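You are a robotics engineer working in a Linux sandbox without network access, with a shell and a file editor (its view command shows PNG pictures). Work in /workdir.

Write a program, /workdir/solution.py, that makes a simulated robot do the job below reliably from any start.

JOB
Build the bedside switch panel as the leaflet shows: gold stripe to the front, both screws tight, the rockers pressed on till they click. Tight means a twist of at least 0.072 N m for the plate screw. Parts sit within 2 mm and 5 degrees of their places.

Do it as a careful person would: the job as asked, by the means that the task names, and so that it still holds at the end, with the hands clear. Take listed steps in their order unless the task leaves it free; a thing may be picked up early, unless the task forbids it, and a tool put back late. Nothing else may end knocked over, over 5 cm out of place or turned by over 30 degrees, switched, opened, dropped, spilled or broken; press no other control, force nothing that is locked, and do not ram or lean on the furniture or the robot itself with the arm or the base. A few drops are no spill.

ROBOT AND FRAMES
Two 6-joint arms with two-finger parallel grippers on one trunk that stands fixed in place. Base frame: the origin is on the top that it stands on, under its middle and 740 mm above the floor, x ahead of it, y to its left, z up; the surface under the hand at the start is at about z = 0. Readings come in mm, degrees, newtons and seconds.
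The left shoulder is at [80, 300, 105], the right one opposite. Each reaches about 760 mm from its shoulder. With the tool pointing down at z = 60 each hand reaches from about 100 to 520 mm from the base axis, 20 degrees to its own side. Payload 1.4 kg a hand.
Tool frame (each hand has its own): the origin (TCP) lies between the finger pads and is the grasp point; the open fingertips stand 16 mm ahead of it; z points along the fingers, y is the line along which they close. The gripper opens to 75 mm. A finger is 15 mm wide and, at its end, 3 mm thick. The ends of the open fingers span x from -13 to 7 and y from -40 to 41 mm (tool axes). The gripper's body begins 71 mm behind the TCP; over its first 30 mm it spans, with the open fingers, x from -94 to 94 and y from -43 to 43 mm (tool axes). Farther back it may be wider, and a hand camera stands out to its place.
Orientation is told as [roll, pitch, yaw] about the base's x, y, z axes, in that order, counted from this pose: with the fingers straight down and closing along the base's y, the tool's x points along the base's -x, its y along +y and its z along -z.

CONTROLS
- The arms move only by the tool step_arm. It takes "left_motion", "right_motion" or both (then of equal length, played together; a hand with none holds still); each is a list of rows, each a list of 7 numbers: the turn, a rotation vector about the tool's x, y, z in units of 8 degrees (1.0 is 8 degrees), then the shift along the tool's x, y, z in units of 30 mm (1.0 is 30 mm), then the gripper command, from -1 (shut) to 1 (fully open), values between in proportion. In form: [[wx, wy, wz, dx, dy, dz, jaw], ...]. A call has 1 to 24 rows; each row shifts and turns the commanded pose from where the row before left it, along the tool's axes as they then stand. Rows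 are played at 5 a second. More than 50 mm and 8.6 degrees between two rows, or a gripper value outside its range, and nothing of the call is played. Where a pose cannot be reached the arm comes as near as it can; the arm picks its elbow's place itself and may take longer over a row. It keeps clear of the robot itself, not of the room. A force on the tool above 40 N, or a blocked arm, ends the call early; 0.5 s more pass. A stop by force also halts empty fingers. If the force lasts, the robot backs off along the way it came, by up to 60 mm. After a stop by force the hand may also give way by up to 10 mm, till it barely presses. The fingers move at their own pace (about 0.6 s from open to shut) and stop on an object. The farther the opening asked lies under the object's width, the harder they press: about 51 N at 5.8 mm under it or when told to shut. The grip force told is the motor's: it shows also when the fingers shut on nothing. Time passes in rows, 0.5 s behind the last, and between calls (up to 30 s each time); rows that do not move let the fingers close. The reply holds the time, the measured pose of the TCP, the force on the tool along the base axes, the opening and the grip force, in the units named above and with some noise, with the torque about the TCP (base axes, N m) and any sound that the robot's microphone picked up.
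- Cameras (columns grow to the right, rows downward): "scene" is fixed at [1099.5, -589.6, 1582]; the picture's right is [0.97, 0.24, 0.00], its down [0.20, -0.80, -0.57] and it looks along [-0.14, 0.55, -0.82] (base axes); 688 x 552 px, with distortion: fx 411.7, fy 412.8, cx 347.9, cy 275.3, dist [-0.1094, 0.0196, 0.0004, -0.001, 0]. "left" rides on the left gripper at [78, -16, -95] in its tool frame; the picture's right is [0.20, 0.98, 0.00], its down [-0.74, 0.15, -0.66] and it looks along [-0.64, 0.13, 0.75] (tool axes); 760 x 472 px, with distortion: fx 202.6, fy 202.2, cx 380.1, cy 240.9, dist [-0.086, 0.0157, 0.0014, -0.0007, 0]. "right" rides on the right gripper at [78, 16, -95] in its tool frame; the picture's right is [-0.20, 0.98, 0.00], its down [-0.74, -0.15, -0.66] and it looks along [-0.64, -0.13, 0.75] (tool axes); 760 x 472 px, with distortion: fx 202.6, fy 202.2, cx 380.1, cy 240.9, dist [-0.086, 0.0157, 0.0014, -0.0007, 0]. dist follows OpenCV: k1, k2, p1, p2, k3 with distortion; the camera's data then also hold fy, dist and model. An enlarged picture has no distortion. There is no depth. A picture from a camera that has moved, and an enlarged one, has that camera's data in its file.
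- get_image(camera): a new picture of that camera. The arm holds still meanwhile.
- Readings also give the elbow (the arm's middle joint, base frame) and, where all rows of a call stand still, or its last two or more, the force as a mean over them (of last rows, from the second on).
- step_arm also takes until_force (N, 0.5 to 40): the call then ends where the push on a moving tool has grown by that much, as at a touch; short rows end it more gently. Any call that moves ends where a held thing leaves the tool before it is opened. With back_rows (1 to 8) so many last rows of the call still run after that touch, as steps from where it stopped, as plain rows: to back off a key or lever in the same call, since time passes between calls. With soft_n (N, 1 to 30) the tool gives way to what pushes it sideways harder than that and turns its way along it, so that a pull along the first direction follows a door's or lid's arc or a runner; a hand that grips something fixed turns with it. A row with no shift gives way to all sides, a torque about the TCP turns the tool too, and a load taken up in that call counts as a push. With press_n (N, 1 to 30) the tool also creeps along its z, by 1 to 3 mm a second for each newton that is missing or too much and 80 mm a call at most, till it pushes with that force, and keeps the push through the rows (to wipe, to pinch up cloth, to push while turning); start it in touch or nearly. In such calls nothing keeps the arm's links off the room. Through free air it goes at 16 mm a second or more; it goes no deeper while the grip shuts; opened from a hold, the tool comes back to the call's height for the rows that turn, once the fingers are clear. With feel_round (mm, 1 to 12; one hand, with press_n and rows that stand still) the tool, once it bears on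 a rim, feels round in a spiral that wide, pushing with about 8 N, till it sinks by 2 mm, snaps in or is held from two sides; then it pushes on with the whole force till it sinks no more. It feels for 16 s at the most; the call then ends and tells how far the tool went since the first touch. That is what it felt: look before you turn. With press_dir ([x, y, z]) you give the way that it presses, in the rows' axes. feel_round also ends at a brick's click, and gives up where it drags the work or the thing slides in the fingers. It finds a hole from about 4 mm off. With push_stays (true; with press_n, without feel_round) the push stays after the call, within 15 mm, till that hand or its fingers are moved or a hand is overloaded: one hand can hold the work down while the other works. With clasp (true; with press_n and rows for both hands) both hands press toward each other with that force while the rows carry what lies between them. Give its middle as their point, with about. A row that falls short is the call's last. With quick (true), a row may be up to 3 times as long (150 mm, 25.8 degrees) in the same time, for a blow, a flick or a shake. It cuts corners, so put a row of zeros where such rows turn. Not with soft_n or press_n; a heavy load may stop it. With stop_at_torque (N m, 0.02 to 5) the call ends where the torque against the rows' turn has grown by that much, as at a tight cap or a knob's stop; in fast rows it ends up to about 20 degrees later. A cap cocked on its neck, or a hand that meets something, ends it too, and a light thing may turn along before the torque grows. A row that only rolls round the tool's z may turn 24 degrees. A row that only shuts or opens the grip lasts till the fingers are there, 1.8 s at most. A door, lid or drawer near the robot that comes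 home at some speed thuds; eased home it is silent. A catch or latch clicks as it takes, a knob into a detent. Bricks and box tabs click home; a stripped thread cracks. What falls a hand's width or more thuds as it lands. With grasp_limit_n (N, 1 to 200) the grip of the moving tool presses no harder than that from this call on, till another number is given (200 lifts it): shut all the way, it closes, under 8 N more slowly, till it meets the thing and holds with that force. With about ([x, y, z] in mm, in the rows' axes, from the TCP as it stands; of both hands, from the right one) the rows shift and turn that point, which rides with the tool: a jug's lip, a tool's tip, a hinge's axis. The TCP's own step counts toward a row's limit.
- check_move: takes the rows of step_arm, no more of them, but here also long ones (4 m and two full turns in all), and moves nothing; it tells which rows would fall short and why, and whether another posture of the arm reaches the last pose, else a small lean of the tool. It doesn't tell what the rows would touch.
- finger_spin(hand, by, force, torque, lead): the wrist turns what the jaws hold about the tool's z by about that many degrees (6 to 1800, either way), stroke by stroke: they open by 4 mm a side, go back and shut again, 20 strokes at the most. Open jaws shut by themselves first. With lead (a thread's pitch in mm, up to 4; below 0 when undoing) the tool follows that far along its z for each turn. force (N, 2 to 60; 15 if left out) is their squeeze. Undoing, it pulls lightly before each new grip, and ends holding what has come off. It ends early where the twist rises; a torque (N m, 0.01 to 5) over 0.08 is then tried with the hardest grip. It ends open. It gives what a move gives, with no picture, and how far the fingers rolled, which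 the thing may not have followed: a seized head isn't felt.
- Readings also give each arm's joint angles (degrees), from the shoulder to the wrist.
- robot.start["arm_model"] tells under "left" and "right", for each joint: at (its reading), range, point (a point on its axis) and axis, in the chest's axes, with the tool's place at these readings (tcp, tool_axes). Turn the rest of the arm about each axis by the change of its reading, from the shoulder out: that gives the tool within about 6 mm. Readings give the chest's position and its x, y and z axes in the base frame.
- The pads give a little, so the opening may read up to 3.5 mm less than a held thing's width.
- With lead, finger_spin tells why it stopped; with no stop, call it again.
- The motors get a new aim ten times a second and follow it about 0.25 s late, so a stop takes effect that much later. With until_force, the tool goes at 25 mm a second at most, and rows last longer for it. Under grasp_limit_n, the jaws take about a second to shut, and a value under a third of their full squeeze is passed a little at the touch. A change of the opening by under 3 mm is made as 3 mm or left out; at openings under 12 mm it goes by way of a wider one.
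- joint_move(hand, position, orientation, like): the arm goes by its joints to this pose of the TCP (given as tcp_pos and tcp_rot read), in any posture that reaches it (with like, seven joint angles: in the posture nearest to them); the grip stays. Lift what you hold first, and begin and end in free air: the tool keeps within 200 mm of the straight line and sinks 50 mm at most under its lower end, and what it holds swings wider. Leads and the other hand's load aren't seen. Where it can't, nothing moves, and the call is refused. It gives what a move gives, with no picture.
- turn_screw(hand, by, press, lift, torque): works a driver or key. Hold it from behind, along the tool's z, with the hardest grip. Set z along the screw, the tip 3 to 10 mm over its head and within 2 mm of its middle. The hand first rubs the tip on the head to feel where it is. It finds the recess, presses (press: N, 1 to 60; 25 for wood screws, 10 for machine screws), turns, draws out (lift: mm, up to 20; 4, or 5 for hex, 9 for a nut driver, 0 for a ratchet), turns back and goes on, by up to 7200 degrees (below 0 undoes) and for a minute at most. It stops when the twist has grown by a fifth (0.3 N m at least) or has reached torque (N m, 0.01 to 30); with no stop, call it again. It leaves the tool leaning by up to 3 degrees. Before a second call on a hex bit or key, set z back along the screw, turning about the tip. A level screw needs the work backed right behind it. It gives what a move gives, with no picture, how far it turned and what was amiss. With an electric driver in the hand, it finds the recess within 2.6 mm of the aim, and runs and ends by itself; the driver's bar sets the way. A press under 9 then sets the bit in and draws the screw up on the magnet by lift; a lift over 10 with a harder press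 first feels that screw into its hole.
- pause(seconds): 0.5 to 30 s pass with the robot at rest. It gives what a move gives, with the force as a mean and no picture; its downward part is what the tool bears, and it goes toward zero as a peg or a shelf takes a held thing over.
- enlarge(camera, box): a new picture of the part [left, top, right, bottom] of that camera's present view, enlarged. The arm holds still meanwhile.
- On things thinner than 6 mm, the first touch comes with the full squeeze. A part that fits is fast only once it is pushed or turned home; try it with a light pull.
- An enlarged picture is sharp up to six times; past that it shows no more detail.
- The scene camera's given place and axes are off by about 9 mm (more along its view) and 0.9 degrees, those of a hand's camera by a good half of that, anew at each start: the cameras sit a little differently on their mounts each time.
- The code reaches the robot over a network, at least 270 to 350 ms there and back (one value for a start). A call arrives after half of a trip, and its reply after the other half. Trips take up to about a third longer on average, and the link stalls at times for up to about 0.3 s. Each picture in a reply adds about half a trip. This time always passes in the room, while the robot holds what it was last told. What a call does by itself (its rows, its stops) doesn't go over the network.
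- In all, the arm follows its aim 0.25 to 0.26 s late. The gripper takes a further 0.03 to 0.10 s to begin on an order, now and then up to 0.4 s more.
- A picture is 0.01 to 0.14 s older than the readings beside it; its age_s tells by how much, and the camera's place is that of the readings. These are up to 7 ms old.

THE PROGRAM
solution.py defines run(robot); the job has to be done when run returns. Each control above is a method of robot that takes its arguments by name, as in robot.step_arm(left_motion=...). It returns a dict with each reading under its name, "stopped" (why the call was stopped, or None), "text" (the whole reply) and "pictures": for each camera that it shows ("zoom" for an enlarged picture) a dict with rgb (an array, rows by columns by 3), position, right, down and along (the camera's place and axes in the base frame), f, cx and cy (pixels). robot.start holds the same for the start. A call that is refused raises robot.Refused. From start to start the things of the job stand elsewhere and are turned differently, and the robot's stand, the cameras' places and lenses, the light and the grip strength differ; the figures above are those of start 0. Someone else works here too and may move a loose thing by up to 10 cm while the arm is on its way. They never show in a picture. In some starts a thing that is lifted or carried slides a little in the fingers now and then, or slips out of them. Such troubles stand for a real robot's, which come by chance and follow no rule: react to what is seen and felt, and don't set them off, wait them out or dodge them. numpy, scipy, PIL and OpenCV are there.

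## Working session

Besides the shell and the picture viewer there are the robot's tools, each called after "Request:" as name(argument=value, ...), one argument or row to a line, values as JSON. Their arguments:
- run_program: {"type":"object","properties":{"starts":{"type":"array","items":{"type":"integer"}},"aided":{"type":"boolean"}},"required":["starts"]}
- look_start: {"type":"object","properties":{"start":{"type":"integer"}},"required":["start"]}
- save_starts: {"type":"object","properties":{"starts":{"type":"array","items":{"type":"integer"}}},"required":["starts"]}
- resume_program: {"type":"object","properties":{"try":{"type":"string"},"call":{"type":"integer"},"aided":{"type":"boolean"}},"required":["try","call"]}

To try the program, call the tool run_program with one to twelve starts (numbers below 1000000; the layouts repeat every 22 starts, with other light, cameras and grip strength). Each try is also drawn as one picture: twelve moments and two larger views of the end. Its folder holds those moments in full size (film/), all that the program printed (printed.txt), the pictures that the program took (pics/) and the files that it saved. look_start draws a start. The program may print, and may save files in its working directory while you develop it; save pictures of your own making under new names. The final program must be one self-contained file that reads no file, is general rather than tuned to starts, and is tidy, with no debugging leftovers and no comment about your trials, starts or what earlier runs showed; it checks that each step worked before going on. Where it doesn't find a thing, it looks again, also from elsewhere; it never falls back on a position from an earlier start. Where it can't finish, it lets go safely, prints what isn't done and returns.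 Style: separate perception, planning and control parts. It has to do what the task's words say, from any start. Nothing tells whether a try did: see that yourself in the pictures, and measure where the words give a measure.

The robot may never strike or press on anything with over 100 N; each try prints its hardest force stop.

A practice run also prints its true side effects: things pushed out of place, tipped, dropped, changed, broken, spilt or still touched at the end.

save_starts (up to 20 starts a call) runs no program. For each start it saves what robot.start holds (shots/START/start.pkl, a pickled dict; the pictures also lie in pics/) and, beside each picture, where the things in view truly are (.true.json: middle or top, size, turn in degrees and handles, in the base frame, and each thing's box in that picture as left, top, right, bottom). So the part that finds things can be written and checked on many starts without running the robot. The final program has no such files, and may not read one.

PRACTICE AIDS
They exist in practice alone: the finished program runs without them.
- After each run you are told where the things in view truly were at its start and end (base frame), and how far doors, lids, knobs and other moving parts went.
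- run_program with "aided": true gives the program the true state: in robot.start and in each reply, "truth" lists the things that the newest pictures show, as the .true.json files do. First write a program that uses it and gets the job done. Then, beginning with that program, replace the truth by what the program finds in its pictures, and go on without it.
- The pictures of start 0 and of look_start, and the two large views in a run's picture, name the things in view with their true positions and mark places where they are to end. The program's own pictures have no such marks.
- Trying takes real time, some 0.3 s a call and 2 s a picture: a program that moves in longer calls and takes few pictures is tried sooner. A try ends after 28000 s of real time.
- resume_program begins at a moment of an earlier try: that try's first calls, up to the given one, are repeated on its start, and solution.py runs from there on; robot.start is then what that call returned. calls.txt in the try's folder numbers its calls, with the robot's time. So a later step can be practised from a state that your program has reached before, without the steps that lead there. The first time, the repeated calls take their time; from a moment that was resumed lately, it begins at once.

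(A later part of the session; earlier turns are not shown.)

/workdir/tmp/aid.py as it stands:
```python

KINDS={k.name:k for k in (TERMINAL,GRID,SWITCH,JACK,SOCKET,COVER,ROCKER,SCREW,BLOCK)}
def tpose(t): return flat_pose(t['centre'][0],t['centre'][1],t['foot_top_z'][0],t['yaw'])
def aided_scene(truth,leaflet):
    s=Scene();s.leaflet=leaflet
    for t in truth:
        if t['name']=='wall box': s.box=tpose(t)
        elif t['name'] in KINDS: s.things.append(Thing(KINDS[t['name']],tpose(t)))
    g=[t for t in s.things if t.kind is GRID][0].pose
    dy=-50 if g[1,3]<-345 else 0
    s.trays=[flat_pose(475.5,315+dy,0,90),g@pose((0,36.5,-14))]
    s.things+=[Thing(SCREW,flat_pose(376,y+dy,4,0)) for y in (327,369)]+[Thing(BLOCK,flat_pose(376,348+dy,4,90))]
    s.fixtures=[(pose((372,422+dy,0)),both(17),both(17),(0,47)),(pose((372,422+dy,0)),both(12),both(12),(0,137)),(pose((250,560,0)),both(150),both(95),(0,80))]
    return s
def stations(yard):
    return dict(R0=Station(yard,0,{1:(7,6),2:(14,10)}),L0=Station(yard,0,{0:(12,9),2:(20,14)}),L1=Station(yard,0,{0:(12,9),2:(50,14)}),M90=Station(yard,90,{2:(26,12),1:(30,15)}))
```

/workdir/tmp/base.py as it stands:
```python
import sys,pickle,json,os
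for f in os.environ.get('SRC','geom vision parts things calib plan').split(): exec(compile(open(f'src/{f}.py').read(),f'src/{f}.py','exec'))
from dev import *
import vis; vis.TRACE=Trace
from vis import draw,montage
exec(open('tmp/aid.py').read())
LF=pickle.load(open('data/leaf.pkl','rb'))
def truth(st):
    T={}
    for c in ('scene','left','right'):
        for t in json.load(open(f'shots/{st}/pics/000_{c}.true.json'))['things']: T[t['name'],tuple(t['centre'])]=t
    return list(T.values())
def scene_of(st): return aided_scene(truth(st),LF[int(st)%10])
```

```bash
cd /workdir && wc -l src/*.py && cat mkx.sh && cat src/survey.py src/find.py
```

```text
   209 src/arm.py
   148 src/bench.py
   141 src/build.py
   151 src/calib.py
    37 src/devlog.py
   114 src/find.py
   180 src/geom.py
   145 src/parts.py
   109 src/plan.py
   211 src/plan2.py
    82 src/plan3.py
   199 src/screw.py
   149 src/survey.py
   163 src/things.py
   348 src/vision.py
  2386 total
#!/bin/bash
cat src/geom.py src/vision.py src/parts.py src/things.py src/calib.py src/plan.py src/plan2.py src/plan3.py src/arm.py src/bench.py src/build.py src/screw.py $(ls src/find.py src/job.py 2>/dev/null) src/devlog.py tmp/aid.py tmp/x0.py "$@" > solution.py; python3 -m pyflakes solution.py 2>/dev/null | head; python3 -c "import solution"


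# ======================================================================================
# Control: getting to know the arms and the table
# ======================================================================================


class Surveyor(Bench):
    """Calibrates each arm on what it sees, and keeps the list of the things that lie about."""

    POSTURES = np.array([(40, 13, 91, 66, 120, -108), (-5, 18, 70, 78, 79, -14), (-4, 26, 68, 58, 60, 106), (-30, 17, 81, 76, 71, 97)], float)
    STOCK = {"left": {SWITCH: 5, JACK: 1, SOCKET: 1, DRIVER: 1, BLOCK: 1, ROCKER: 5}, "right": {GRID: 1, COVER: 1, TERMINAL: 1}}
    YARD = ((340, 640), (-200, 200))

    def __init__(self, robot):
        super().__init__(robot)
        self.dice = np.random.default_rng(0)
        self.unknown = Obstacles().add(np.eye(4), (330, 700), both(600), (0, 140))
        self.unknown.add(flat_pose(318, 0, 0, 90) @ LEANING, both(245), (0, 305), (-25, 0))

    def tour(self, arm, obstacles, elsewhere):
        """Wide pictures of the arm's half of the table, from the usual postures or from others near them."""
        shots = []
        for q in self.POSTURES:
            others = (q + self.dice.uniform(-1, 1, 6) * (6, 4, 4, 4, 9, 6) for _ in range(50 * elsewhere))
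            arm.travel(arm.calibration.tool(next((u for u in others if arm.room(u, obstacles, 75) > 8), q)), obstacles)
            shots.append(arm.look(None))
        return shots

    def get_bearings(self):
        """Calibrate both arms and find everything."""
        for arm in self.arms:
            arm.resume()
            arm.glide(pose(np.r_[arm.tool[:2, 3] + (20, 0), 190], rot("y", -15) @ DOWN), 30)
            for attempt in range(4):
                shots = self.tour(arm, self.unknown, attempt > 0)
                if self.calibrate(arm, shots):
                    break
            else:
                raise Trouble(f"the {arm.side} camera does not show the box, its tray and the leaflet")
            arm.travel(arm.calibration.tool(self.REST - (0, 5, 0, 0, 0, 0)), self.unknown)
        self.yard = Yard(self.scene, self.arms)

    def calibrate(self, arm, shots):
        """Start an arm's calibration afresh from its fingers, the box and the things on its tray; False if one is not seen."""
        arm.calibration = calibration = Calibration(arm.kinematics, arm.calibration.mount)
        arm.survey = survey = Survey(calibration)
        pics = [shot.pictures[0] for shot in shots]
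        for pic in pics:
            pic.pose, pic.hidden_by = calibration.lens, []
        fit = locate(hand_shape(arm.width), np.eye(4), pics, lattice(x=(9, 3), y=(9, 1.5), z=(9, 3)), 1.5, [5, 5, 5, 0.7, 0.7, 0.7])
        survey.add_fingers(calibration.lens, fit)
        survey.adjust()
        over_yard = arm.aim(shots[2])
        offsets = lattice(x=(9, 3), y=(9, 3), z=(16, 4), roll=(3, 3), pitch=(3, 3), yaw=(3, 1.5))
        fit = max((locate(BOX.shape, T, over_yard.pictures, offsets, 2.5, [20] * 3 + [5] * 3)
                   for T in scan(BOX.shape, over_yard.pictures, self.YARD, 0, 5, 3)), key=lambda fit: fit.support)
        self.robot.note('find', what='box', fit=fit.pose, support=fit.support) #dev
        if fit.support < 0.5:
            return False
        survey.add(("box", self.box_moves), 0.0, over_yard, fit)
        survey.adjust()
        tray = scan(TRAY, self.aimed(arm, shots), ((400, 560), arm.kinematics.sign * np.array([200, 440])), 0, 5, 1)[0]
        tray = flat_pose(*tray[:3, 3], 90 + wrap(yaw_of(tray), 90))
        if self.learn(arm, shots[::-1], "tray", TRAY, tray, 6) < 2:
            return False
        self.scene.trays[arm.side] = survey.places["tray"]
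        for thing in self.stock(arm, shots):
            if thing.kind is not DRIVER:
                self.learn(arm, shots, object(), thing.kind.shape, thing.pose, 3)
        survey.forget("tray")
        survey.adjust()
        self.scene.box = level_pose(survey.places["box", self.box_moves], 0)
        self.take_in(arm, shots)
        return self.find_leaflet(arm, shots, flat_pose(305, 0, 0, 90))

    @staticmethod
    def aimed(arm, shots):
        return [arm.aim(shot).pictures[0] for shot in shots]

    def learn(self, arm, shots, key, shape, T, shift):
        """Adjust the calibration to a thing near T in each shot that shows it well; returns how many did."""
        count = 0
        for shot in shots:
            if arm.aim(shot).pictures[0].open_view(apply(T, shape.corners)).mean() > 0.6:
                fit = spot(arm.calibration, shot, shape, arm.survey.places.get(key, T), shift, 2)
                if fit.support > 0.5:
                    arm.survey.add(key, T[2, 3], shot, fit)
                    arm.survey.adjust(1)
                    count += 1
        return count

    def find_leaflet(self, arm, shots, guess):
        offsets = lattice(x=(24, 4), y=(60, 4), yaw=(6, 1.5))
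        fit = locate(LEAFLET, guess, self.aimed(arm, shots), offsets, 3, [50, 50, 0.3, 0.1, 0.1, 5])
        self.robot.note('find', what='leaflet', fit=fit.pose, support=fit.support) #dev
        if fit.support > 0.45:
            self.scene.leaflet = self.leaflets[arm.side] = level_pose(fit.pose, 0)
        return fit.support > 0.45

    def wanted(self, arm):
        """How many things of each kind should lie loose on the arm's side."""
        return {kind: count - len(self.scene.holds(kind)) - (arm.held is not None and arm.held.kind is kind)
                for kind, count in self.STOCK[arm.side].items()}

    def stock(self, arm, shots):
        """The loose things on the arm's side that these shots show."""
        pics, found = self.aimed(arm, shots), []
        known = [] if self.scene.box is None else [Thing(BOX, self.scene.box)]
        for kind, count in self.wanted(arm).items():
            if count:
                found += search(kind, count, pics, ((210, 665), arm.kinematics.sign * np.array([40, 570])), self.scene, known + found)
        return found

    def take_in(self, arm, shots):
        """Note where the arm's tray and the loose things on its side now are."""
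        scene, found = self.scene, self.stock(arm, shots)
        fit = locate(TRAY, scene.trays[arm.side], self.aimed(arm, shots), lattice(x=(16, 2), y=(16, 2), yaw=(6, 1)), 2,
                     [15, 15, 0.3, 0.1, 0.1, 5], [(thing.kind.shape, thing.pose) for thing in found])
        self.robot.note('find', what='tray', fit=fit.pose, support=fit.support) #dev
        if fit.support > 0.4:
            scene.trays[arm.side] = level_pose(fit.pose, 0)
        scene.renew(self.STOCK[arm.side], found, arm.held)
        self.robot.note('stock', side=arm.side, things=[(t.kind.name, t.pose) for t in found]) #dev

    def complete(self, arm):
        return all(len([t for t in self.scene.loose(kind) if t is not arm.held]) >= count for kind, count in self.wanted(arm).items())

    def look_round(self, arm):
        """Find the things on the arm's side anew, from more places while one is missing."""
        shots = []
        for attempt in range(3):
            shots += self.tour(self.use(arm), self.scene.obstacles(), attempt > 0)
            self.take_in(arm, shots)
            if self.complete(arm):
                break
        self.find_leaflet(arm, shots, self.leaflets[arm.side])

    def turned_right(self, arm, shape, T, region):
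        """T, or T turned half round, as close pictures of a region of the shape show it to be."""
        lead = 0.0
        for attempt in range(4):
            self.face(arm, apply(T, region), (170, 220, 280), skip=10 * attempt)
            shot = arm.look(apply(T, region * (1.2, 1.2, 1)))
            lead += facing(shape, spot(arm.calibration, shot, shape, T, 4, 3).pose, shot.pictures)
            self.robot.note('facing', lead=lead) #dev
            if abs(lead) > 0.2:
                return T @ pose(R=rot("z", 0 if lead > 0 else 180))
        raise Trouble("the front of a part can't be told from its back")


# ======================================================================================
# Perception: finding the things on the table
# ======================================================================================

# For each kind: a hue (red and blue against green, as logarithms) and the x's, y's and z at which it shows.
RED, BLUE, WHITE, ORANGE, GREEN, WOOD = (0.55, -0.17), (-0.28, 0.3), (0.02, -0.09), (0.46, -0.52), (-0.28, -0.38), (0.3, -0.42)
PAINT = {SWITCH: (RED, (0,), (-3, 0, 3), 30.5), JACK: (BLUE, both(5), both(15), MODULE_TOP),
         SOCKET: (WHITE, both(5), both(12), MODULE_TOP), ROCKER: (WHITE, both(4), (-12, 0, 12), 11),
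         TERMINAL: (ORANGE, (-15, -5, 5, 15), both(5), 20), GRID: (GREEN, (-110, -50, 50, 110), both(25), 5),
         COVER: (WHITE, (-110, -50, 50, 110), both(31), 8), BLOCK: (WOOD, (-8, 0, 8), both(4), BLOCK_TOP),
         DRIVER: (RED, (-8, 0, 8), (-8, 0, 8), 100)}


def off_hue(colours, hue):
    colours = colours + 4
    return np.linalg.norm(np.clip(np.log(colours[..., ::2] / colours[..., 1:2]), -0.55, 0.55) - hue, axis=-1)


def off_colour(kind, T, pics):
    """How far the hue of a thing at T lies from that of its kind."""
    hue, xs, ys, z = PAINT[kind]
    points = apply(T, [(x, y, z) for x in xs for y in ys])
    colours = [pic.read(pic.project(points)) for pic in pics if pic.clear(points).all()]
    return off_hue(np.median(np.vstack(colours), 0), hue) if colours else 1.0


def upper_edges(shape, spacing):
    """Points, directions (radians) and weights along the level edges of a shape that show from above."""
    e = shape.edges[(shape.edges[:, 8] > 0.9) & (shape.edges[:, 2] == shape.edges[:, 5])]
    way = e[:, 3:6] - e[:, 0:3]
    length = np.linalg.norm(way, axis=1)
    count = np.ceil(length / spacing).astype(int)
    index = np.repeat(np.arange(len(e)), count)
    fraction = np.concatenate([(np.arange(n) + 0.5) / n for n in count])
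    points = e[index, 0:3] + fraction[:, None] * way[index]
    shown = ~shape.hides(points + 0.3 * Z, 1e4 * Z)
    weights = (e[:, 13] * length / count)[index][shown]
    return points[shown], np.arctan2(way[:, 1], way[:, 0])[index][shown], weights / weights.sum()


def evidence(pics, points, blur, hue):
    """At an array of points, as a mean over the pictures: edge strength along 12 level directions, then a hue's presence."""
    total, amount = np.full((13, *points.shape[:2]), 0.005), 0.05
    for pic in pics:
        uv = pic.project(points)
        dx, dy = pic.project(points + X) - uv, pic.project(points + Y) - uv
        weight = pic.open_view(points) * np.minimum(np.abs(dx[..., 0] * dy[..., 1] - dx[..., 1] * dy[..., 0]), 1)
        shrink, maps = pic.edge_maps(max(2, round(0.75 * blur)))
        u, v = (np.clip((uv[..., i] + 0.5) / shrink + 1, 0, maps.shape[2 - i] - 1).astype(int) for i in (0, 1))
        for k, a in enumerate(np.arange(12) * np.pi / 12):
            along = np.cos(a) * dx + np.sin(a) * dy
            total[k] += weight * maps[np.round(np.arctan2(along[..., 0], -along[..., 1]) * 12 / np.pi).astype(int) % 12, v, u]
        total[12] += weight * np.exp(-(off_hue(pic.read(uv), hue) / 0.3) ** 2)
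        amount = amount + weight
    return (total / amount).astype(np.float32)


def scan(shape, pics, area, level, blur, count, paint=(WHITE, (), (), 0)):
    """The flat poses within an area (x and y ranges) at which a shape's upper edges and paint best meet the pictures."""
    points, directions, weights = upper_edges(shape, 3 * blur)
    painted = np.array([(x, y, paint[3]) for x in paint[1] for y in paint[2]]).reshape(-1, 3)
    points, weights = np.vstack([points, painted]), np.r_[weights, np.full(len(painted), 0.3) / max(len(painted), 1)]
    radius = np.linalg.norm(points[:, :2], axis=1).max()
    rim = int(radius / blur) + 2
    xs, ys = (np.arange(min(span) - rim * blur, max(span) + rim * blur, blur) for span in area)
    cells = np.stack(np.meshgrid(xs, ys, 0.0, indexing="ij"), -1)[:, :, 0]
    heights = np.round(points[:, 2] / blur) * blur
    plans = {h: evidence(pics, cells + (level + h) * Z, blur, paint[0]) for h in set(heights)}
    size, yaws = np.array(cells.shape[:2]) - 2 * rim, np.arange(-90, 90, np.degrees(1.1 * blur / radius))
    scores = np.zeros((len(yaws), *size), np.float32)
    for score, yaw in zip(scores, yaws):
        places = np.round((points @ rot("z", yaw).T)[:, :2] / blur).astype(int) + rim
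        layers = np.r_[np.round((directions + np.radians(yaw)) * 12 / np.pi) % 12, [12] * len(painted)].astype(int)
        for (i, j), layer, h, weight in zip(places, layers, heights, weights):
            score += weight * plans[h][layer, i:i + size[0], j:j + size[1]]
    best = scores.max(0)
    peaks = np.argwhere(best == ndimage.maximum_filter(best, 5))
    peaks = peaks[np.argsort(-best[tuple(peaks.T)])[:count]]
    return [flat_pose(xs[i + rim], ys[j + rim], level, yaws[scores[:, i, j].argmax()]) for i, j in peaks]


def overlap(a, b):
    """Whether two things stand in one another's place."""
    return any((np.abs(apply(inv(one.pose), other.pose[:3, 3])[:2]) < one.kind.high[:2] + other.kind.high[:2].min() - 4).all()
               for one, other in ((a, b), (b, a)))


def search(kind, count, pics, area, scene, known):
    """Up to `count` loose things of a kind in an area, clear of the known ones; their front may be either side."""
    rise, blur = (BATTENS / TRAY_FLOOR, 4) if kind in (GRID, COVER) else (1, 2)
    offsets, fits = lattice(x=(blur + 1, 1.5), y=(blur + 1, 1.5), yaw=(12 / blur, 6 / blur)), []
    for T in scan(kind.shape, pics, area, rise * TRAY_FLOOR, blur, 3 * count + 3, PAINT[kind]):
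        T[2, 3] = rise * scene.level_at(T[:3, 3])
        if off_colour(kind, T, pics) < 0.35 and not any(overlap(Thing(kind, T), other) for other in known):
            fit = locate(kind.shape, T, pics, offsets, 1.5, [4, 4, 1, 0.2, 0.2, 6], tries=1)
            merit = fit.support - 1.5 * max(off_colour(kind, fit.pose, pics) - 0.15, 0)
            MERITS.append((kind, merit, fit, off_colour(kind, fit.pose, pics))) #dev
            if merit > 0.36 and fit.amount > 10:
                fits.append((merit, Thing(kind, flat_pose(*fit.pose[:2, 3], T[2, 3], yaw_of(fit.pose)))))
    found = []
    for _, thing in sorted(fits, key=lambda item: -item[0]):
        if len(found) < count and not any(overlap(thing, other) for other in found):
            found.append(thing)
    return found


def facing(shape, T, pics):
    """Above 0 if the pictures show a lopsided shape turned as at T, below 0 if they show it turned half round."""
    marks, doubt = shape.lopsided(), [1, 1, 1, 0.2, 0.2, 0.5]
    one, other = (support_at(marks, refine(shape, T @ pose(R=rot("z", turn)), pics, doubt).pose, pics) for turn in (0, 180))
    return one - other
MERITS = [] #dev
```

```bash
cd /workdir && cat tmp/f0.py tmp/f5.py && cat src/geom.py src/vision.py
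```

```text
import os,time
os.environ['SRC']='geom vision parts things calib plan plan2 plan3 arm bench build screw find survey'
exec(open('tmp/base.py').read())
STS=(11,12,15,16,17,18,19,21)
class Fake:
    def __init__(s,L):
        s.start=dict(L[0][3]);s.start['pictures']={c:pic(p) for c,p in s.start['pictures'].items()}
    def note(s,*a,**k): pass
def load30(st):
    L=load(f'runs/030_start{st}');R=Fake(L);P={x[0]:x for x in L if x[3].get('pictures')};S={'left':[],'right':[]};T={}
    for n,name,kw,r,w in L:
        if name=='note:view': S[kw['side']].append(Shot(kw['q'],kw['lag'],[Picture(pic(P[n][3]['pictures'][kw['side']]))]))
        for t in r.get('truth',[]): T[t['name'],tuple(t['centre'])]=t
    return R,S,list(T.values())
def fingers(a,S):
    c=a.calibration
    for o in S: o.pictures[0].pose=c.lens;o.pictures[0].hidden_by=[]
    f=locate(hand_shape(75),np.eye(4),[o.pictures[0] for o in S],lattice(x=(9,3),y=(9,1.5),z=(9,3)),1.5,[5,5,5,.7,.7,.7])
    a.survey.add_fingers(c.lens,f);a.survey.adjust();return f
def calibrated(st):
    R,S,T=load30(st);A={};TS=tray_shape()
    for side in S:
        a=A[side]=Arm(R,side);f=fingers(a,S[side]);o=a.aim(S[side][2]);sg=a.kinematics.sign
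        G=scan(BOX.shape,o.pictures,((380,620),(-140,140)),0,5,1)[0]
        b=locate(BOX.shape,G,o.pictures,lattice(x=(9,3),y=(9,3),z=(16,4),yaw=(3,1.5),roll=(3,3),pitch=(3,3)),2.5,[20]*3+[5]*3)
        a.survey.add('box',0,o,b);a.survey.adjust()
        G=scan(TS,[a.aim(o).pictures[0] for o in S[side]],((400,560),(sg*220,sg*420)),0,5,1)[0];G=G@pose(R=rot('z',90*round(wrap(90-yaw_of(G))/90)))
        for i in (3,0,1):
            o=a.aim(S[side][i]);g=spot(a.calibration,o,TS,a.survey.places.get('tray',G),6,2);a.survey.add('tray',0,o,g);a.survey.adjust()
        for o in S[side]: a.aim(o)
    return R,S,T,A
exec(open('tmp/f0.py').read())
import collections
M=collections.defaultdict(lambda:([],[]));ER=collections.defaultdict(list)
for st in STS:
    R,S,T=load30(st);N=[];R.note=lambda w,**k:N.append(k) if w=='find' else 0
    b=Surveyor(R);t0=time.time();line='';MERITS.clear()
    ok=[b.calibrate(a,S[a.side]) for a in b.arms]
    for kind in PAINT:
        F=b.scene.loose(kind)
        TT=[tpose(t) for t in T if t['name']==kind.name] or [flat_pose(375,(350 if kind is BLOCK else 421)-50*(st==17),4,90)]
        for k,m,f,oc in MERITS:
            d=min(np.linalg.norm(f.pose[:2,3]-t[:2,3]) for t in TT)
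            if k is kind and (d<7 or d>22): M[kind.name][int(d>22)].append(round(m,2))
        for t in TT:
            d=[np.r_[state_of(f.pose)[:2]-t[:2,3],wrap(yaw_of(f.pose)-yaw_of(t),90 if kind is DRIVER else 180)] for f in F];e=min(d,key=lambda e:np.hypot(*e[:2])) if d else np.full(3,99.)
            ER[kind.name].append(e)
            if np.abs(e).max()>6: line+=f' {kind.name}{state_of(t).round()}{e.round()}'
    print(st,ok,round(time.time()-t0),line,*[f"{k['what'][:4]}{state_of(k['fit']).round()}{k['support']:.2f}" for k in N if k['what']!='box'])
for k in M: print(k[:12],'true',sorted(M[k][0])[:3],'false',sorted(M[k][1])[-3:],'err',np.median(ER[k],0).round(1),np.abs(ER[k]).max(0).round(1))
import heapq
import itertools
import time

import cv2
import numpy as np
from scipy import ndimage
from scipy.optimize import least_squares
from scipy.spatial import ConvexHull
from scipy.spatial.transform import Rotation

# ======================================================================================
# Geometry and kinematics (mm and degrees; poses are 4 x 4 matrices)
# ======================================================================================

DOWN = np.diag([-1.0, 1.0, -1.0])
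X, Y, Z = np.eye(3)


def unit(v):
    return v / (np.linalg.norm(v, axis=-1, keepdims=True) + 1e-12)


def dot(a, b):
    return np.einsum("...i,...i->...", a, b)


def rot(axis, degrees):
    """Rotation matrix about a coordinate axis ('x', 'y' or 'z')."""
    c, s = np.cos(np.radians(degrees)), np.sin(np.radians(degrees))
    i, j = {"x": (1, 2), "y": (2, 0), "z": (0, 1)}[axis]
    R = np.eye(3)
    R[i, i], R[i, j], R[j, i], R[j, j] = c, -s, s, c
    return R


def from_rotvec(degrees):
    return cv2.Rodrigues(np.radians(np.asarray(degrees, float)))[0]


def rotvec(R):
    return np.degrees(Rotation.from_matrix(R[:3, :3]).as_rotvec())


def pose(p=(0, 0, 0), R=None):
    T = np.eye(4)
    T[:3, 3] = p
    if R is not None:
        T[:3, :3] = R
    return T


def flat_pose(x, y, z, yaw):
    return pose((x, y, z), rot("z", yaw))


def level_pose(T, z):
    """T laid flat at this height."""
    return flat_pose(*T[:2, 3], z, yaw_of(T))


def inv(T):
    return pose(-T[:3, :3].T @ T[:3, 3], T[:3, :3].T)


def apply(T, points):
    return np.asarray(points, float) @ T[:3, :3].T + T[:3, 3]


def shifted(T, d):
    return pose(T[:3, 3] + d, T[:3, :3])


def yaw_of(T):
    return np.degrees(np.arctan2(T[1, 0] - T[0, 1], T[0, 0] + T[1, 1]))


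def tilt_of(T):
    return np.degrees(np.arccos(np.clip(abs(T[2, 2]), 0, 1)))


def wrap(degrees, period=360.0):
    return (degrees + period / 2) % period - period / 2


def twist(T):
    """Shift and rotation vector of a pose, as six numbers."""
    return np.r_[T[:3, 3], rotvec(T)]


def from_twist(v):
    return pose(v[:3], from_rotvec(v[3:]))


def blend(A, B, t):
    """The pose at fraction t of the straight way from A to B."""
    turn = rotvec(A[:3, :3].T @ B[:3, :3])
    return pose(A[:3, 3] + t * (B[:3, 3] - A[:3, 3]), A[:3, :3] @ from_rotvec(t * turn))


def spread(a, b, step):
    count = int(np.ceil(np.linalg.norm(np.subtract(b, a)) / step)) + 1
    return np.linspace(a, b, max(count, 2))


def reading_pose(position, angles):
    return pose(position, rot("z", angles[2]) @ rot("y", angles[1]) @ rot("x", angles[0]) @ DOWN)


def reading_angles(T):
    return Rotation.from_matrix(T[:3, :3] @ DOWN).as_euler("xyz", degrees=True)


class Kinematics:
    """One arm: base turn, shoulder, elbow, wrist pitch, wrist swing and tool roll."""

    LOW = np.array([-148.0, -88.0, 2.0, -88.0, 2.0, -118.0])
    HIGH = np.array([173.0, 118.0, 175.0, 88.0, 178.0, 118.0])
    MASSES = np.array([0.0, 1.5, 1.0, 0.35, 0.0, 0.7])
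    SHOULDER = (20.0, 105.0)
    UPPER, FORE, WRIST, HAND, OFFSET = 264.0, (245.0, 60.0), 74.0, 166.3, 44.0

    def __init__(self, side):
        self.sign = 1.0 if side == "left" else -1.0
        self.base = np.array([60.0, 300.0 * self.sign, 0.0])

    def frames(self, q):
        """Point and axis of each joint, and the tool's pose."""
        s = self.sign
        R1 = rot("z", -s * q[0])
        R2 = R1 @ rot("y", q[1])
        R3 = R2 @ rot("y", q[2] - 90)
        R4 = R3 @ rot("y", q[3] - 90)
        R5 = R4 @ rot("x", s * (q[4] - 90))
        R6 = R5 @ rot("z", s * q[5])
        p2 = self.base + R1 @ [self.SHOULDER[0], 0, self.SHOULDER[1]]
        p3 = p2 + R2[:, 2] * self.UPPER
        p4 = p3 + R3 @ [self.FORE[0], 0, self.FORE[1]]
        p5 = p4 - R4[:, 2] * self.WRIST
        tcp = p5 + R6 @ [-self.OFFSET, 0, -self.HAND]
        points = np.array([self.base, p2, p3, p4, p5, p5])
        axes = np.array([-s * R1[:, 2], R1[:, 1], R1[:, 1], R1[:, 1], s * R4[:, 0], s * R5[:, 2]])
        return points, axes, pose(tcp, R6 @ DOWN)

    def forward(self, q):
        return self.frames(q)[2]

    def gravity(self, q):
        """Rough torque of the links' weight on each joint, in N m."""
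        points, axes, tool = self.frames(q)
        centres = np.array([points[1], (points[1] + 2 * points[2]) / 3, (points[2] + 2 * points[3]) / 3,
                            points[4], points[4], apply(tool, (-38, 0, -100))])
        pulls = np.cumsum((self.MASSES[:, None] * centres)[::-1], 0)[::-1] - np.cumsum(self.MASSES[::-1])[::-1, None] * points
        return dot(np.cross(pulls, (0, 0, -0.00981)), axes)

    def inverse(self, T):
        """Joint angles (elbow up) and the reach left over in mm, negative when out of reach."""
        s = self.sign
        x, z = T[:3, 0], T[:3, 2]
        p5 = T[:3, 3] - self.OFFSET * x - self.HAND * z - self.base
        heading = np.arctan2(p5[1], p5[0])
        out = np.array([np.cos(heading), np.sin(heading), 0.0])
        side = np.array([-out[1], out[0], 0.0])
        lean = np.arctan2(z @ out, -z[2])
        swing = np.arcsin(np.clip(z @ side, -1, 1))
        axis5 = np.cos(lean) * out + [0, 0, np.sin(lean)]
        roll = np.arctan2(np.cross(axis5, -x) @ -z, axis5 @ -x)
        r = p5 @ out - self.WRIST * np.sin(lean) - self.SHOULDER[0]
        h = p5[2] + self.WRIST * np.cos(lean) - self.SHOULDER[1]
        fore, span = np.hypot(*self.FORE), np.hypot(r, h)
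        bend = np.arccos(np.clip((span ** 2 - self.UPPER ** 2 - fore ** 2) / (2 * self.UPPER * fore), -1, 1))
        q2 = np.arctan2(r, h) - np.arctan2(fore * np.sin(bend), self.UPPER + fore * np.cos(bend))
        q3 = bend + np.arctan2(self.FORE[1], self.FORE[0])
        q = np.degrees([-s * heading, q2, q3, np.pi - lean - q2 - q3, np.pi / 2 + s * swing, s * roll])
        return q, self.UPPER + fore - span

    def margin(self, T):
        """Room left at this pose, in degrees, to the nearest joint limit or the stretched elbow."""
        q, spare = self.inverse(T)
        return min((q - self.LOW).min(), (self.HIGH - q).min(), (spare - 8.0) * 0.7)


# ======================================================================================
# Perception: pictures, edge models and fitting
# ======================================================================================


class Picture:
    """A picture with its lens. `told` is the camera's pose as read, `pose` as best known."""

    def __init__(self, data):
        self.rgb = np.ascontiguousarray(data["rgb"])
        self.size = np.array(self.rgb.shape[1::-1])
        self.focal = np.array([data["f"], data.get("fy", data["f"])], float)
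        self.centre = np.array([data["cx"], data["cy"]], float)
        self.dist = np.array(data.get("dist", np.zeros(5)), float)
        u, _, vt = np.linalg.svd(np.array([data["right"], data["down"], data["along"]], float).T)
        self.told = pose(data["position"], u @ vt)
        self.pose = self.told
        self.hidden_by = []
        self.smooth = cv2.GaussianBlur(self.rgb.astype(np.float32), (0, 0), 0.7)
        self._maps = {}

    def project(self, points):
        """Pixels of base-frame points; far outside the picture for points behind the lens."""
        c = (np.asarray(points, float) - self.pose[:3, 3]) @ self.pose[:3, :3]
        depth = np.maximum(c[..., 2], 1e-3)
        x, y = c[..., 0] / depth, c[..., 1] / depth
        if self.dist.any():
            k1, k2, p1, p2, _ = self.dist
            r2 = np.minimum(x * x + y * y, 12.0)
            gain = 1 + r2 * (k1 + k2 * r2)
            x, y = x * gain + 2 * p1 * x * y + p2 * (r2 + 2 * x * x), y * gain + p1 * (r2 + 2 * y * y) + 2 * p2 * x * y
        return np.clip(np.stack([x, y], -1) * self.focal + self.centre, -2e4, 2e4)

    def rays(self, uv):
        """Base-frame directions through these pixels."""
        K = np.array([[self.focal[0], 0, self.centre[0]], [0, self.focal[1], self.centre[1]], [0, 0, 1]])
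        stop = (cv2.TERM_CRITERIA_COUNT, 30, 0)
        xy = cv2.undistortPointsIter(np.asarray(uv, float).reshape(-1, 1, 2), K, self.dist, None, None, stop)[:, 0]
        return unit(np.c_[xy, np.ones(len(xy))] @ self.pose[:3, :3].T)

    def on_level(self, uv, z):
        d = self.rays(uv)
        return self.pose[:3, 3] + d * ((z - self.pose[2, 3]) / np.minimum(d[:, 2:], -1e-3))

    def inside(self, uv, rim=3):
        return ((uv >= rim) & (uv <= self.size - 1 - rim)).all(-1)

    def read(self, uv):
        """Colours at an array of pixels."""
        flat = np.asarray(uv, np.float32).reshape(-1, 2)
        rows = np.resize(flat, (-(-len(flat) // 1024), 1024, 2))
        values = cv2.remap(self.smooth, rows, None, cv2.INTER_LINEAR, borderMode=cv2.BORDER_REPLICATE)
        return values.reshape(-1, 3)[:len(flat)].reshape(np.shape(uv)[:-1] + (3,))

    def open_view(self, points):
        """Which points lie in the part of a hand camera's whole view that the hand leaves free."""
        uv = self.project(points)
        return self.inside(uv, 8) & (uv[..., 1] < 215 + np.maximum(np.abs(uv[..., 0] - self.centre[0]) - 150, 0))

    def clear(self, points, others=()):
        """Which points lie in the picture with nothing known in front of them."""
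        ok = self.inside(self.project(points))
        for shape, T in list(self.hidden_by) + list(others):
            back = inv(T)
            ok[ok] = ~shape.hides(apply(back, points[ok]), apply(back, self.pose[:3, 3]))
        return ok

    def edge_maps(self, spread):
        """Edge strength (0 to 1) for each of 12 directions, widened by `spread` pixels."""
        if spread not in self._maps:
            shrink = max(1, spread // 2)
            img = cv2.resize(self.smooth, None, fx=1 / shrink, fy=1 / shrink, interpolation=cv2.INTER_AREA)
            gx, gy = (cv2.Sobel(img, cv2.CV_32F, i, 1 - i, scale=0.125) for i in (1, 0))
            xx, xy, yy = (cv2.blur(dot(a, b), (3, 3)) for a, b in ((gx, gx), (gx, gy), (gy, gy)))
            level = cv2.blur(img.mean(2), (5, 5)) + 25.0
            reach = max(1, round(spread / shrink))
            maps = []
            for a in np.arange(12) * np.pi / 12:
                c, s = np.cos(a), np.sin(a)
                across = np.sqrt(np.maximum(c * c * xx + 2 * c * s * xy + s * s * yy, 0))
                along = np.sqrt(np.maximum(s * s * xx - 2 * c * s * xy + c * c * yy, 0))
                g = (np.maximum(across - 1.8 * along, 0) / level).astype(np.float32)
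                g = cv2.dilate(g / (g + 0.06), np.ones((2 * reach - 1,) * 2, np.uint8))
                maps.append(np.pad(cv2.GaussianBlur(g, (0, 0), 0.6 * reach), 1))
            self._maps[spread] = shrink, np.array(maps)
        return self._maps[spread]


class Shape:
    """A thing's edges and the convex solids that hide what lies behind them."""

    def __init__(self):
        self.edges = np.zeros((0, 14))
        self.solids = []
        self.corners = np.zeros((0, 3))

    def line(self, a, b, n1, n2=None, fillet=0.0, weight=1.0):
        """An edge between faces with these normals; a painted line has only one."""
        row = np.r_[a, b, n1, n1 if n2 is None else n2, fillet, weight]
        self.edges = np.vstack([self.edges, row])
        return self

    def solid(self, points):
        points = np.asarray(points, float)
        planes = np.unique(ConvexHull(points).equations.round(5), axis=0)
        self.solids.append(planes)
        self.corners = np.vstack([self.corners, points])
        return self

    def cuboid(self, xs, ys, zs):
        return self.solid([[x, y, z] for x in xs for y in ys for z in zs])

    def rim(self, xs, ys, z, face=Z, out=1, fillet=0.0, weight=1.0, gap=0.5):
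        """A level rectangle of edges: out is 1 round a block, -1 round an opening, 0 for paint."""
        for side, y in zip((-1, 1), ys):
            self.line((xs[0] + gap, y, z), (xs[1] - gap, y, z), face, side * out * Y if out else None, fillet, weight)
        for side, x in zip((-1, 1), xs):
            self.line((x, ys[0] + gap, z), (x, ys[1] - gap, z), face, side * out * X if out else None, fillet, weight)
        return self

    def block(self, xs, ys, zs, fillet=0.0, corner=None, weight=1.0, foot=0.3, filled=True):
        corner = fillet if corner is None else corner
        self.rim(xs, ys, zs[1], Z, 1, fillet, weight, corner + 0.5)
        if foot:
            self.rim(xs, ys, zs[0], -Z, 1, 0.0, weight * foot, corner + 0.5)
        if zs[1] - zs[0] > 2 * fillet + 3:
            for i, x in zip((-1, 1), xs):
                for j, y in zip((-1, 1), ys):
                    self.line((x, y, zs[0] + 0.5), (x, y, zs[1] - fillet - 0.5), i * X, j * Y, corner, weight)
        return self.cuboid(xs, ys, zs) if filled else self

    def circle(self, centre, radius, face=Z, out=0, fillet=0.0, weight=1.0, count=16):
        for a in np.arange(count) * 2 * np.pi / count:
            radial, along = np.array([np.cos(a), np.sin(a), 0]), np.array([-np.sin(a), np.cos(a), 0])
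            middle, half = centre + radius * radial, along * radius * np.pi / count * 0.7
            self.line(middle - half, middle + half, face, out * radial if out else None, fillet, weight)
        return self

    def rod(self, x, y, zs, radius, weight=1.0):
        """An upright cylinder, seen by its two outlines."""
        for a, b in (zs, zs[::-1]):
            self.line((x, y, a), (x, y, b), np.zeros(3), None, radius, weight)
        ring = [(x + radius * np.cos(a), y + radius * np.sin(a)) for a in np.arange(8) * np.pi / 4]
        return self.solid([(*p, z) for p in ring for z in zs])

    def add(self, other, T=np.eye(4), weight=1.0):
        """Join another shape, standing at pose T in this one's frame."""
        e, R = other.edges, T[:3, :3]
        if weight:
            moved = np.c_[apply(T, e[:, 0:3]), apply(T, e[:, 3:6]), e[:, 6:9] @ R.T, e[:, 9:12] @ R.T,
                          e[:, 12], e[:, 13] * weight]
            self.edges = np.vstack([self.edges, moved])
        for planes in other.solids:
            normals = planes[:, :3] @ R.T
            self.solids.append(np.c_[normals, planes[:, 3] - normals @ T[:3, 3]])
        self.corners = np.vstack([self.corners, apply(T, other.corners)])
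        return self

    def lopsided(self):
        """The shape with only those edges that a half turn does not bring onto others."""
        middles = (self.edges[:, 0:3] + self.edges[:, 3:6]) / 2
        apart = np.linalg.norm(middles[:, None] - middles * (-1, -1, 1), axis=2).min(1)
        shape = Shape().add(self)
        shape.edges = self.edges[apart > 0.1]
        return shape

    def hides(self, points, eye, slack=0.12):
        """Whether the way from each point to the eye leads through a solid."""
        hidden = np.zeros(len(points), bool)
        for planes in self.solids:
            start = points @ planes[:, :3].T + planes[:, 3] + slack
            rate = (eye - points) @ planes[:, :3].T
            t = -start / np.where(np.abs(rate) < 1e-9, 1e-9, rate)
            enter = np.where(rate < 0, t, 0).max(1, initial=0)
            leave = np.where(rate >= 0, t, 1).min(1, initial=1)
            hidden |= enter < leave
        return hidden

    def outline(self, index, fraction, eye):
        """Points, directions and weights of edge samples as they show from the eye."""
        e = self.edges[index]
        n1, n2, fillet = e[:, 6:9], e[:, 9:12], e[:, 12:13]
        along = unit(e[:, 3:6] - e[:, 0:3])
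        points = e[:, 0:3] + fraction[:, None] * (e[:, 3:6] - e[:, 0:3])
        view = unit(eye - points)
        f1, f2 = dot(n1, view), dot(n2, view)
        is_rod, is_paint = ~n1.any(1), dot(n1, n2) > 0.99
        crease = (np.minimum(f1, f2) > 0) & ~is_paint
        sideways = unit(np.cross(along, view))
        sideways *= np.where(is_rod | (dot(sideways, n1 + n2) > 0), 1, -1)[:, None]
        bulge = np.where(crease[:, None], unit(n1 + n2), sideways)
        points = points + fillet * (bulge - (n1 + n2))
        weight = e[:, 13] * (is_rod | (np.maximum(f1, f2) > 0.08)) * np.where(crease & (fillet[:, 0] > 0.4), 0.25, 1)
        return points, along, weight, points + fillet * (n1 + n2 + is_rod[:, None] * 0.1 * bulge) * 0.6

    def samples(self, T, pic, step, others=()):
        """Edge samples about `step` pixels apart that the picture shows of this shape at pose T."""
        a, b = self.edges[:, 0:3], self.edges[:, 3:6]
        distance = np.linalg.norm(apply(T, (a + b) / 2) - pic.pose[:3, 3], axis=1)
        length = np.linalg.norm(b - a, axis=1) * pic.focal[0] / np.maximum(distance, 60)
        count = np.clip(np.round(length / step), 1, 200).astype(int)
        index = np.repeat(np.arange(len(a)), count)
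        fraction = (np.arange(len(index)) - np.repeat(np.cumsum(count) - count, count) + 0.5) / count[index]
        eye = apply(inv(T), pic.pose[:3, 3])
        _, _, weight, outer = self.outline(index, fraction, eye)
        ok = weight > 0
        ok[ok] = pic.clear(apply(T, outer[ok]), others)
        ok[ok] = ~self.hides(outer[ok], eye)
        return index[ok], fraction[ok], np.minimum(length / step, 1)[index[ok]]


class Trace:
    """The visible edge samples of a shape in one picture."""

    def __init__(self, shape, T, pic, step=6.0, others=()):
        self.pic = pic
        self.index, self.fraction, share = shape.samples(T, pic, step, others)
        local, along, weight, _ = shape.outline(self.index, self.fraction, apply(inv(T), pic.pose[:3, 3]))
        self.points, self.weight = apply(T, local), weight * share
        self.uv = pic.project(self.points)
        self.slope = np.stack([pic.project(self.points + 0.1 * a) - self.uv for a in np.eye(3)], -1) * 10
        tangent = unit(np.einsum("nij,nj->ni", self.slope, along @ T[:3, :3].T))
        self.normal = np.c_[-tangent[:, 1], tangent[:, 0]]

    def motion(self, centre):
        """Pixel motion (n x 2 x 6) for shifts in mm and turns in degrees about the centre."""
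        turn = np.cross((self.points - centre)[:, None, :], self.slope) * np.pi / 180
        return np.concatenate([self.slope, turn], 2)

    def peaks(self, reach, keep=4):
        """Offsets along the normals, and strengths from 0 to 1, of the picture's edges near each sample."""
        steps = np.arange(-reach - 2, reach + 3)
        line = self.uv[:, None] + steps[:, None] * self.normal[:, None]
        tangent = np.c_[self.normal[:, 1], -self.normal[:, 0]][:, None]
        colours = sum(self.pic.read(line + t * tangent) for t in (-2, -1, 0, 1, 2)) / 5
        slope = np.linalg.norm(colours[:, 2:] - colours[:, :-2], axis=2) / 2
        level = ndimage.uniform_filter1d(colours.mean(2), 5, axis=1)[:, 2:-2] + 25.0
        before, here, after = slope[:, :-2], slope[:, 1:-1], slope[:, 2:]
        strength = np.maximum(here - 0.8, 0) / level * ((here > before) & (here >= after))
        strength *= self.pic.inside(line[:, 2:-2], 1)
        offset = steps[2:-2] + 0.5 * (before - after) / np.minimum(before - 2 * here + after, -1e-6)
        best = np.argsort(-strength, axis=1)[:, :keep]
        strength = np.take_along_axis(strength, best, 1)
        return np.take_along_axis(offset, best, 1), strength / (strength + 0.05)


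class Fit:
    """A fitted pose, its covariance (shift, then turn, base axes) and the share of edges that were found."""

    def __init__(self, T, covariance, support, amount):
        self.pose, self.covariance, self.support, self.amount = T, covariance, support, amount


def nudged(T, v):
    """T shifted, and turned about its own origin, along the base axes."""
    return pose(T[:3, 3] + v[:3], from_rotvec(v[3:]) @ T[:3, :3])


def difference(T, T0):
    return np.r_[T[:3, 3] - T0[:3, 3], rotvec(T[:3, :3] @ T0[:3, :3].T)]


def refine(shape, T, pics, sigma, others=(), prior=None, reach=0.0):
    """Pull a shape's pose onto the edges, from up to `reach` mm off. sigma says how far it may lie from the prior."""
    prior = T if prior is None else prior
    sigma = np.asarray(sigma, float)
    stiffness = np.diag(sigma ** -2.0) if sigma.ndim == 1 else np.linalg.inv(sigma)
    normal, support, amount = stiffness, 0.0, 0.0
    scale = max(pic.focal[0] / max(np.linalg.norm(T[:3, 3] - pic.pose[:3, 3]), 120) for pic in pics)
    finest = max(1.0, 0.17 * scale)
    for width in np.geomspace(max(4 * finest, 0.6 * reach * scale), finest, 3):
        traces = [t for t in (Trace(shape, T, p, 6.0, others) for p in pics) if len(t.uv)]
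        if not traces:
            break
        offsets, strengths = map(np.vstack, zip(*(t.peaks(int(2.5 * width) + 1) for t in traces)))
        J = np.vstack([np.einsum("ni,nij->nj", t.normal, t.motion(T[:3, 3])) for t in traces])
        weight = np.concatenate([t.weight for t in traces])
        away, v = difference(T, prior), np.zeros(6)
        for w in np.linspace(width, 0.65 * width, 6):
            misfit = offsets - (J @ v)[:, None]
            belief = strengths * np.exp(-0.5 * (misfit / w) ** 2)
            belief /= belief.sum(1, keepdims=True) + 0.3
            trust = weight * belief.sum(1) / (6.0 * w * w)
            target = (belief * offsets).sum(1) / (belief.sum(1) + 1e-9)
            normal = J.T @ (J * trust[:, None]) + stiffness
            v = np.linalg.solve(normal, J.T @ (trust * target) - stiffness @ away)
        T = nudged(T, v)
        hit = (strengths * np.exp(-0.5 * ((offsets - (J @ v)[:, None]) / (1.2 * finest)) ** 2)).max(1)
        support, amount = weight @ hit / weight.sum(), weight.sum()
    return Fit(T, np.linalg.inv(normal), support, amount)


def support_at(shape, T, pics, others=()):
    """The share of a shape's edges that the pictures show with it at just this pose."""
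    return refine(shape, T, pics, [0.02] * 3 + [0.01] * 3, others).support


def lattice(**ranges):
    """All combinations of offsets; each of x, y, z, roll, pitch, yaw is given as (reach, step)."""
    axes = []
    for name in ("x", "y", "z", "roll", "pitch", "yaw"):
        reach, step = ranges.get(name, (0, 1))
        n = int(np.ceil(reach / step - 1e-6))
        axes.append(np.arange(-n, n + 1) * step)
    return np.stack(np.meshgrid(*axes, indexing="ij"), -1).reshape(-1, 6)


def score_offsets(shape, T, pics, offsets, blur, others=(), most=260):
    """How well the shape's edges meet the pictures' edges, for each small offset from T; blur in mm."""
    total, amount = np.zeros(len(offsets)), 1e-6
    for pic in pics:
        trace = Trace(shape, T, pic, 8.0, others)
        if len(trace.uv) < 4:
            continue
        pick = np.linspace(0, len(trace.uv) - 1, min(most, len(trace.uv))).astype(int)
        scale = np.median(np.linalg.norm(trace.slope, axis=(1, 2))) / np.sqrt(2)
        shrink, maps = pic.edge_maps(int(np.clip(round(blur * scale), 1, 10)))
        motion = (trace.motion(T[:3, 3])[pick] / shrink).astype(np.float32)
        uv = ((trace.uv[pick] + 0.5) / shrink + 1).astype(np.float32)
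        turn = np.round(np.arctan2(trace.normal[pick, 1], trace.normal[pick, 0]) * 12 / np.pi).astype(int) % 12
        weight = trace.weight[pick] * len(trace.uv) / len(pick)
        for i in range(0, len(offsets), 4000):
            chunk = offsets[i:i + 4000].astype(np.float32)
            u = np.clip(uv[:, 0] + chunk @ motion[:, 0].T, 0, maps.shape[2] - 1).astype(int)
            v = np.clip(uv[:, 1] + chunk @ motion[:, 1].T, 0, maps.shape[1] - 1).astype(int)
            total[i:i + 4000] += maps[turn, v, u] @ weight
        amount += weight.sum()
    return total / amount


def best_apart(offsets, scores, count, apart):
    """Indices of the best-scoring offsets that lie at least `apart` (six numbers) from one another."""
    scores, chosen = scores.copy(), []
    while len(chosen) < count and np.isfinite(scores.max()):
        chosen.append(int(scores.argmax()))
        scores[(np.abs(offsets - offsets[chosen[-1]]) <= apart).all(1)] = -np.inf
    return chosen


def locate(shape, T, pics, offsets, blur, sigma, others=(), tries=3):
    """Search the offsets round T, refine the best few and return the best fit."""
    scores = score_offsets(shape, T, pics, offsets, blur, others)
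    apart = np.r_[[1.6 * blur] * 3, [4.0] * 3]
    fits = [refine(shape, nudged(T, offsets[i]), pics, sigma, others, T, blur)
            for i in best_apart(offsets, scores, tries, apart)]
    return max(fits, key=lambda fit: fit.support)
```

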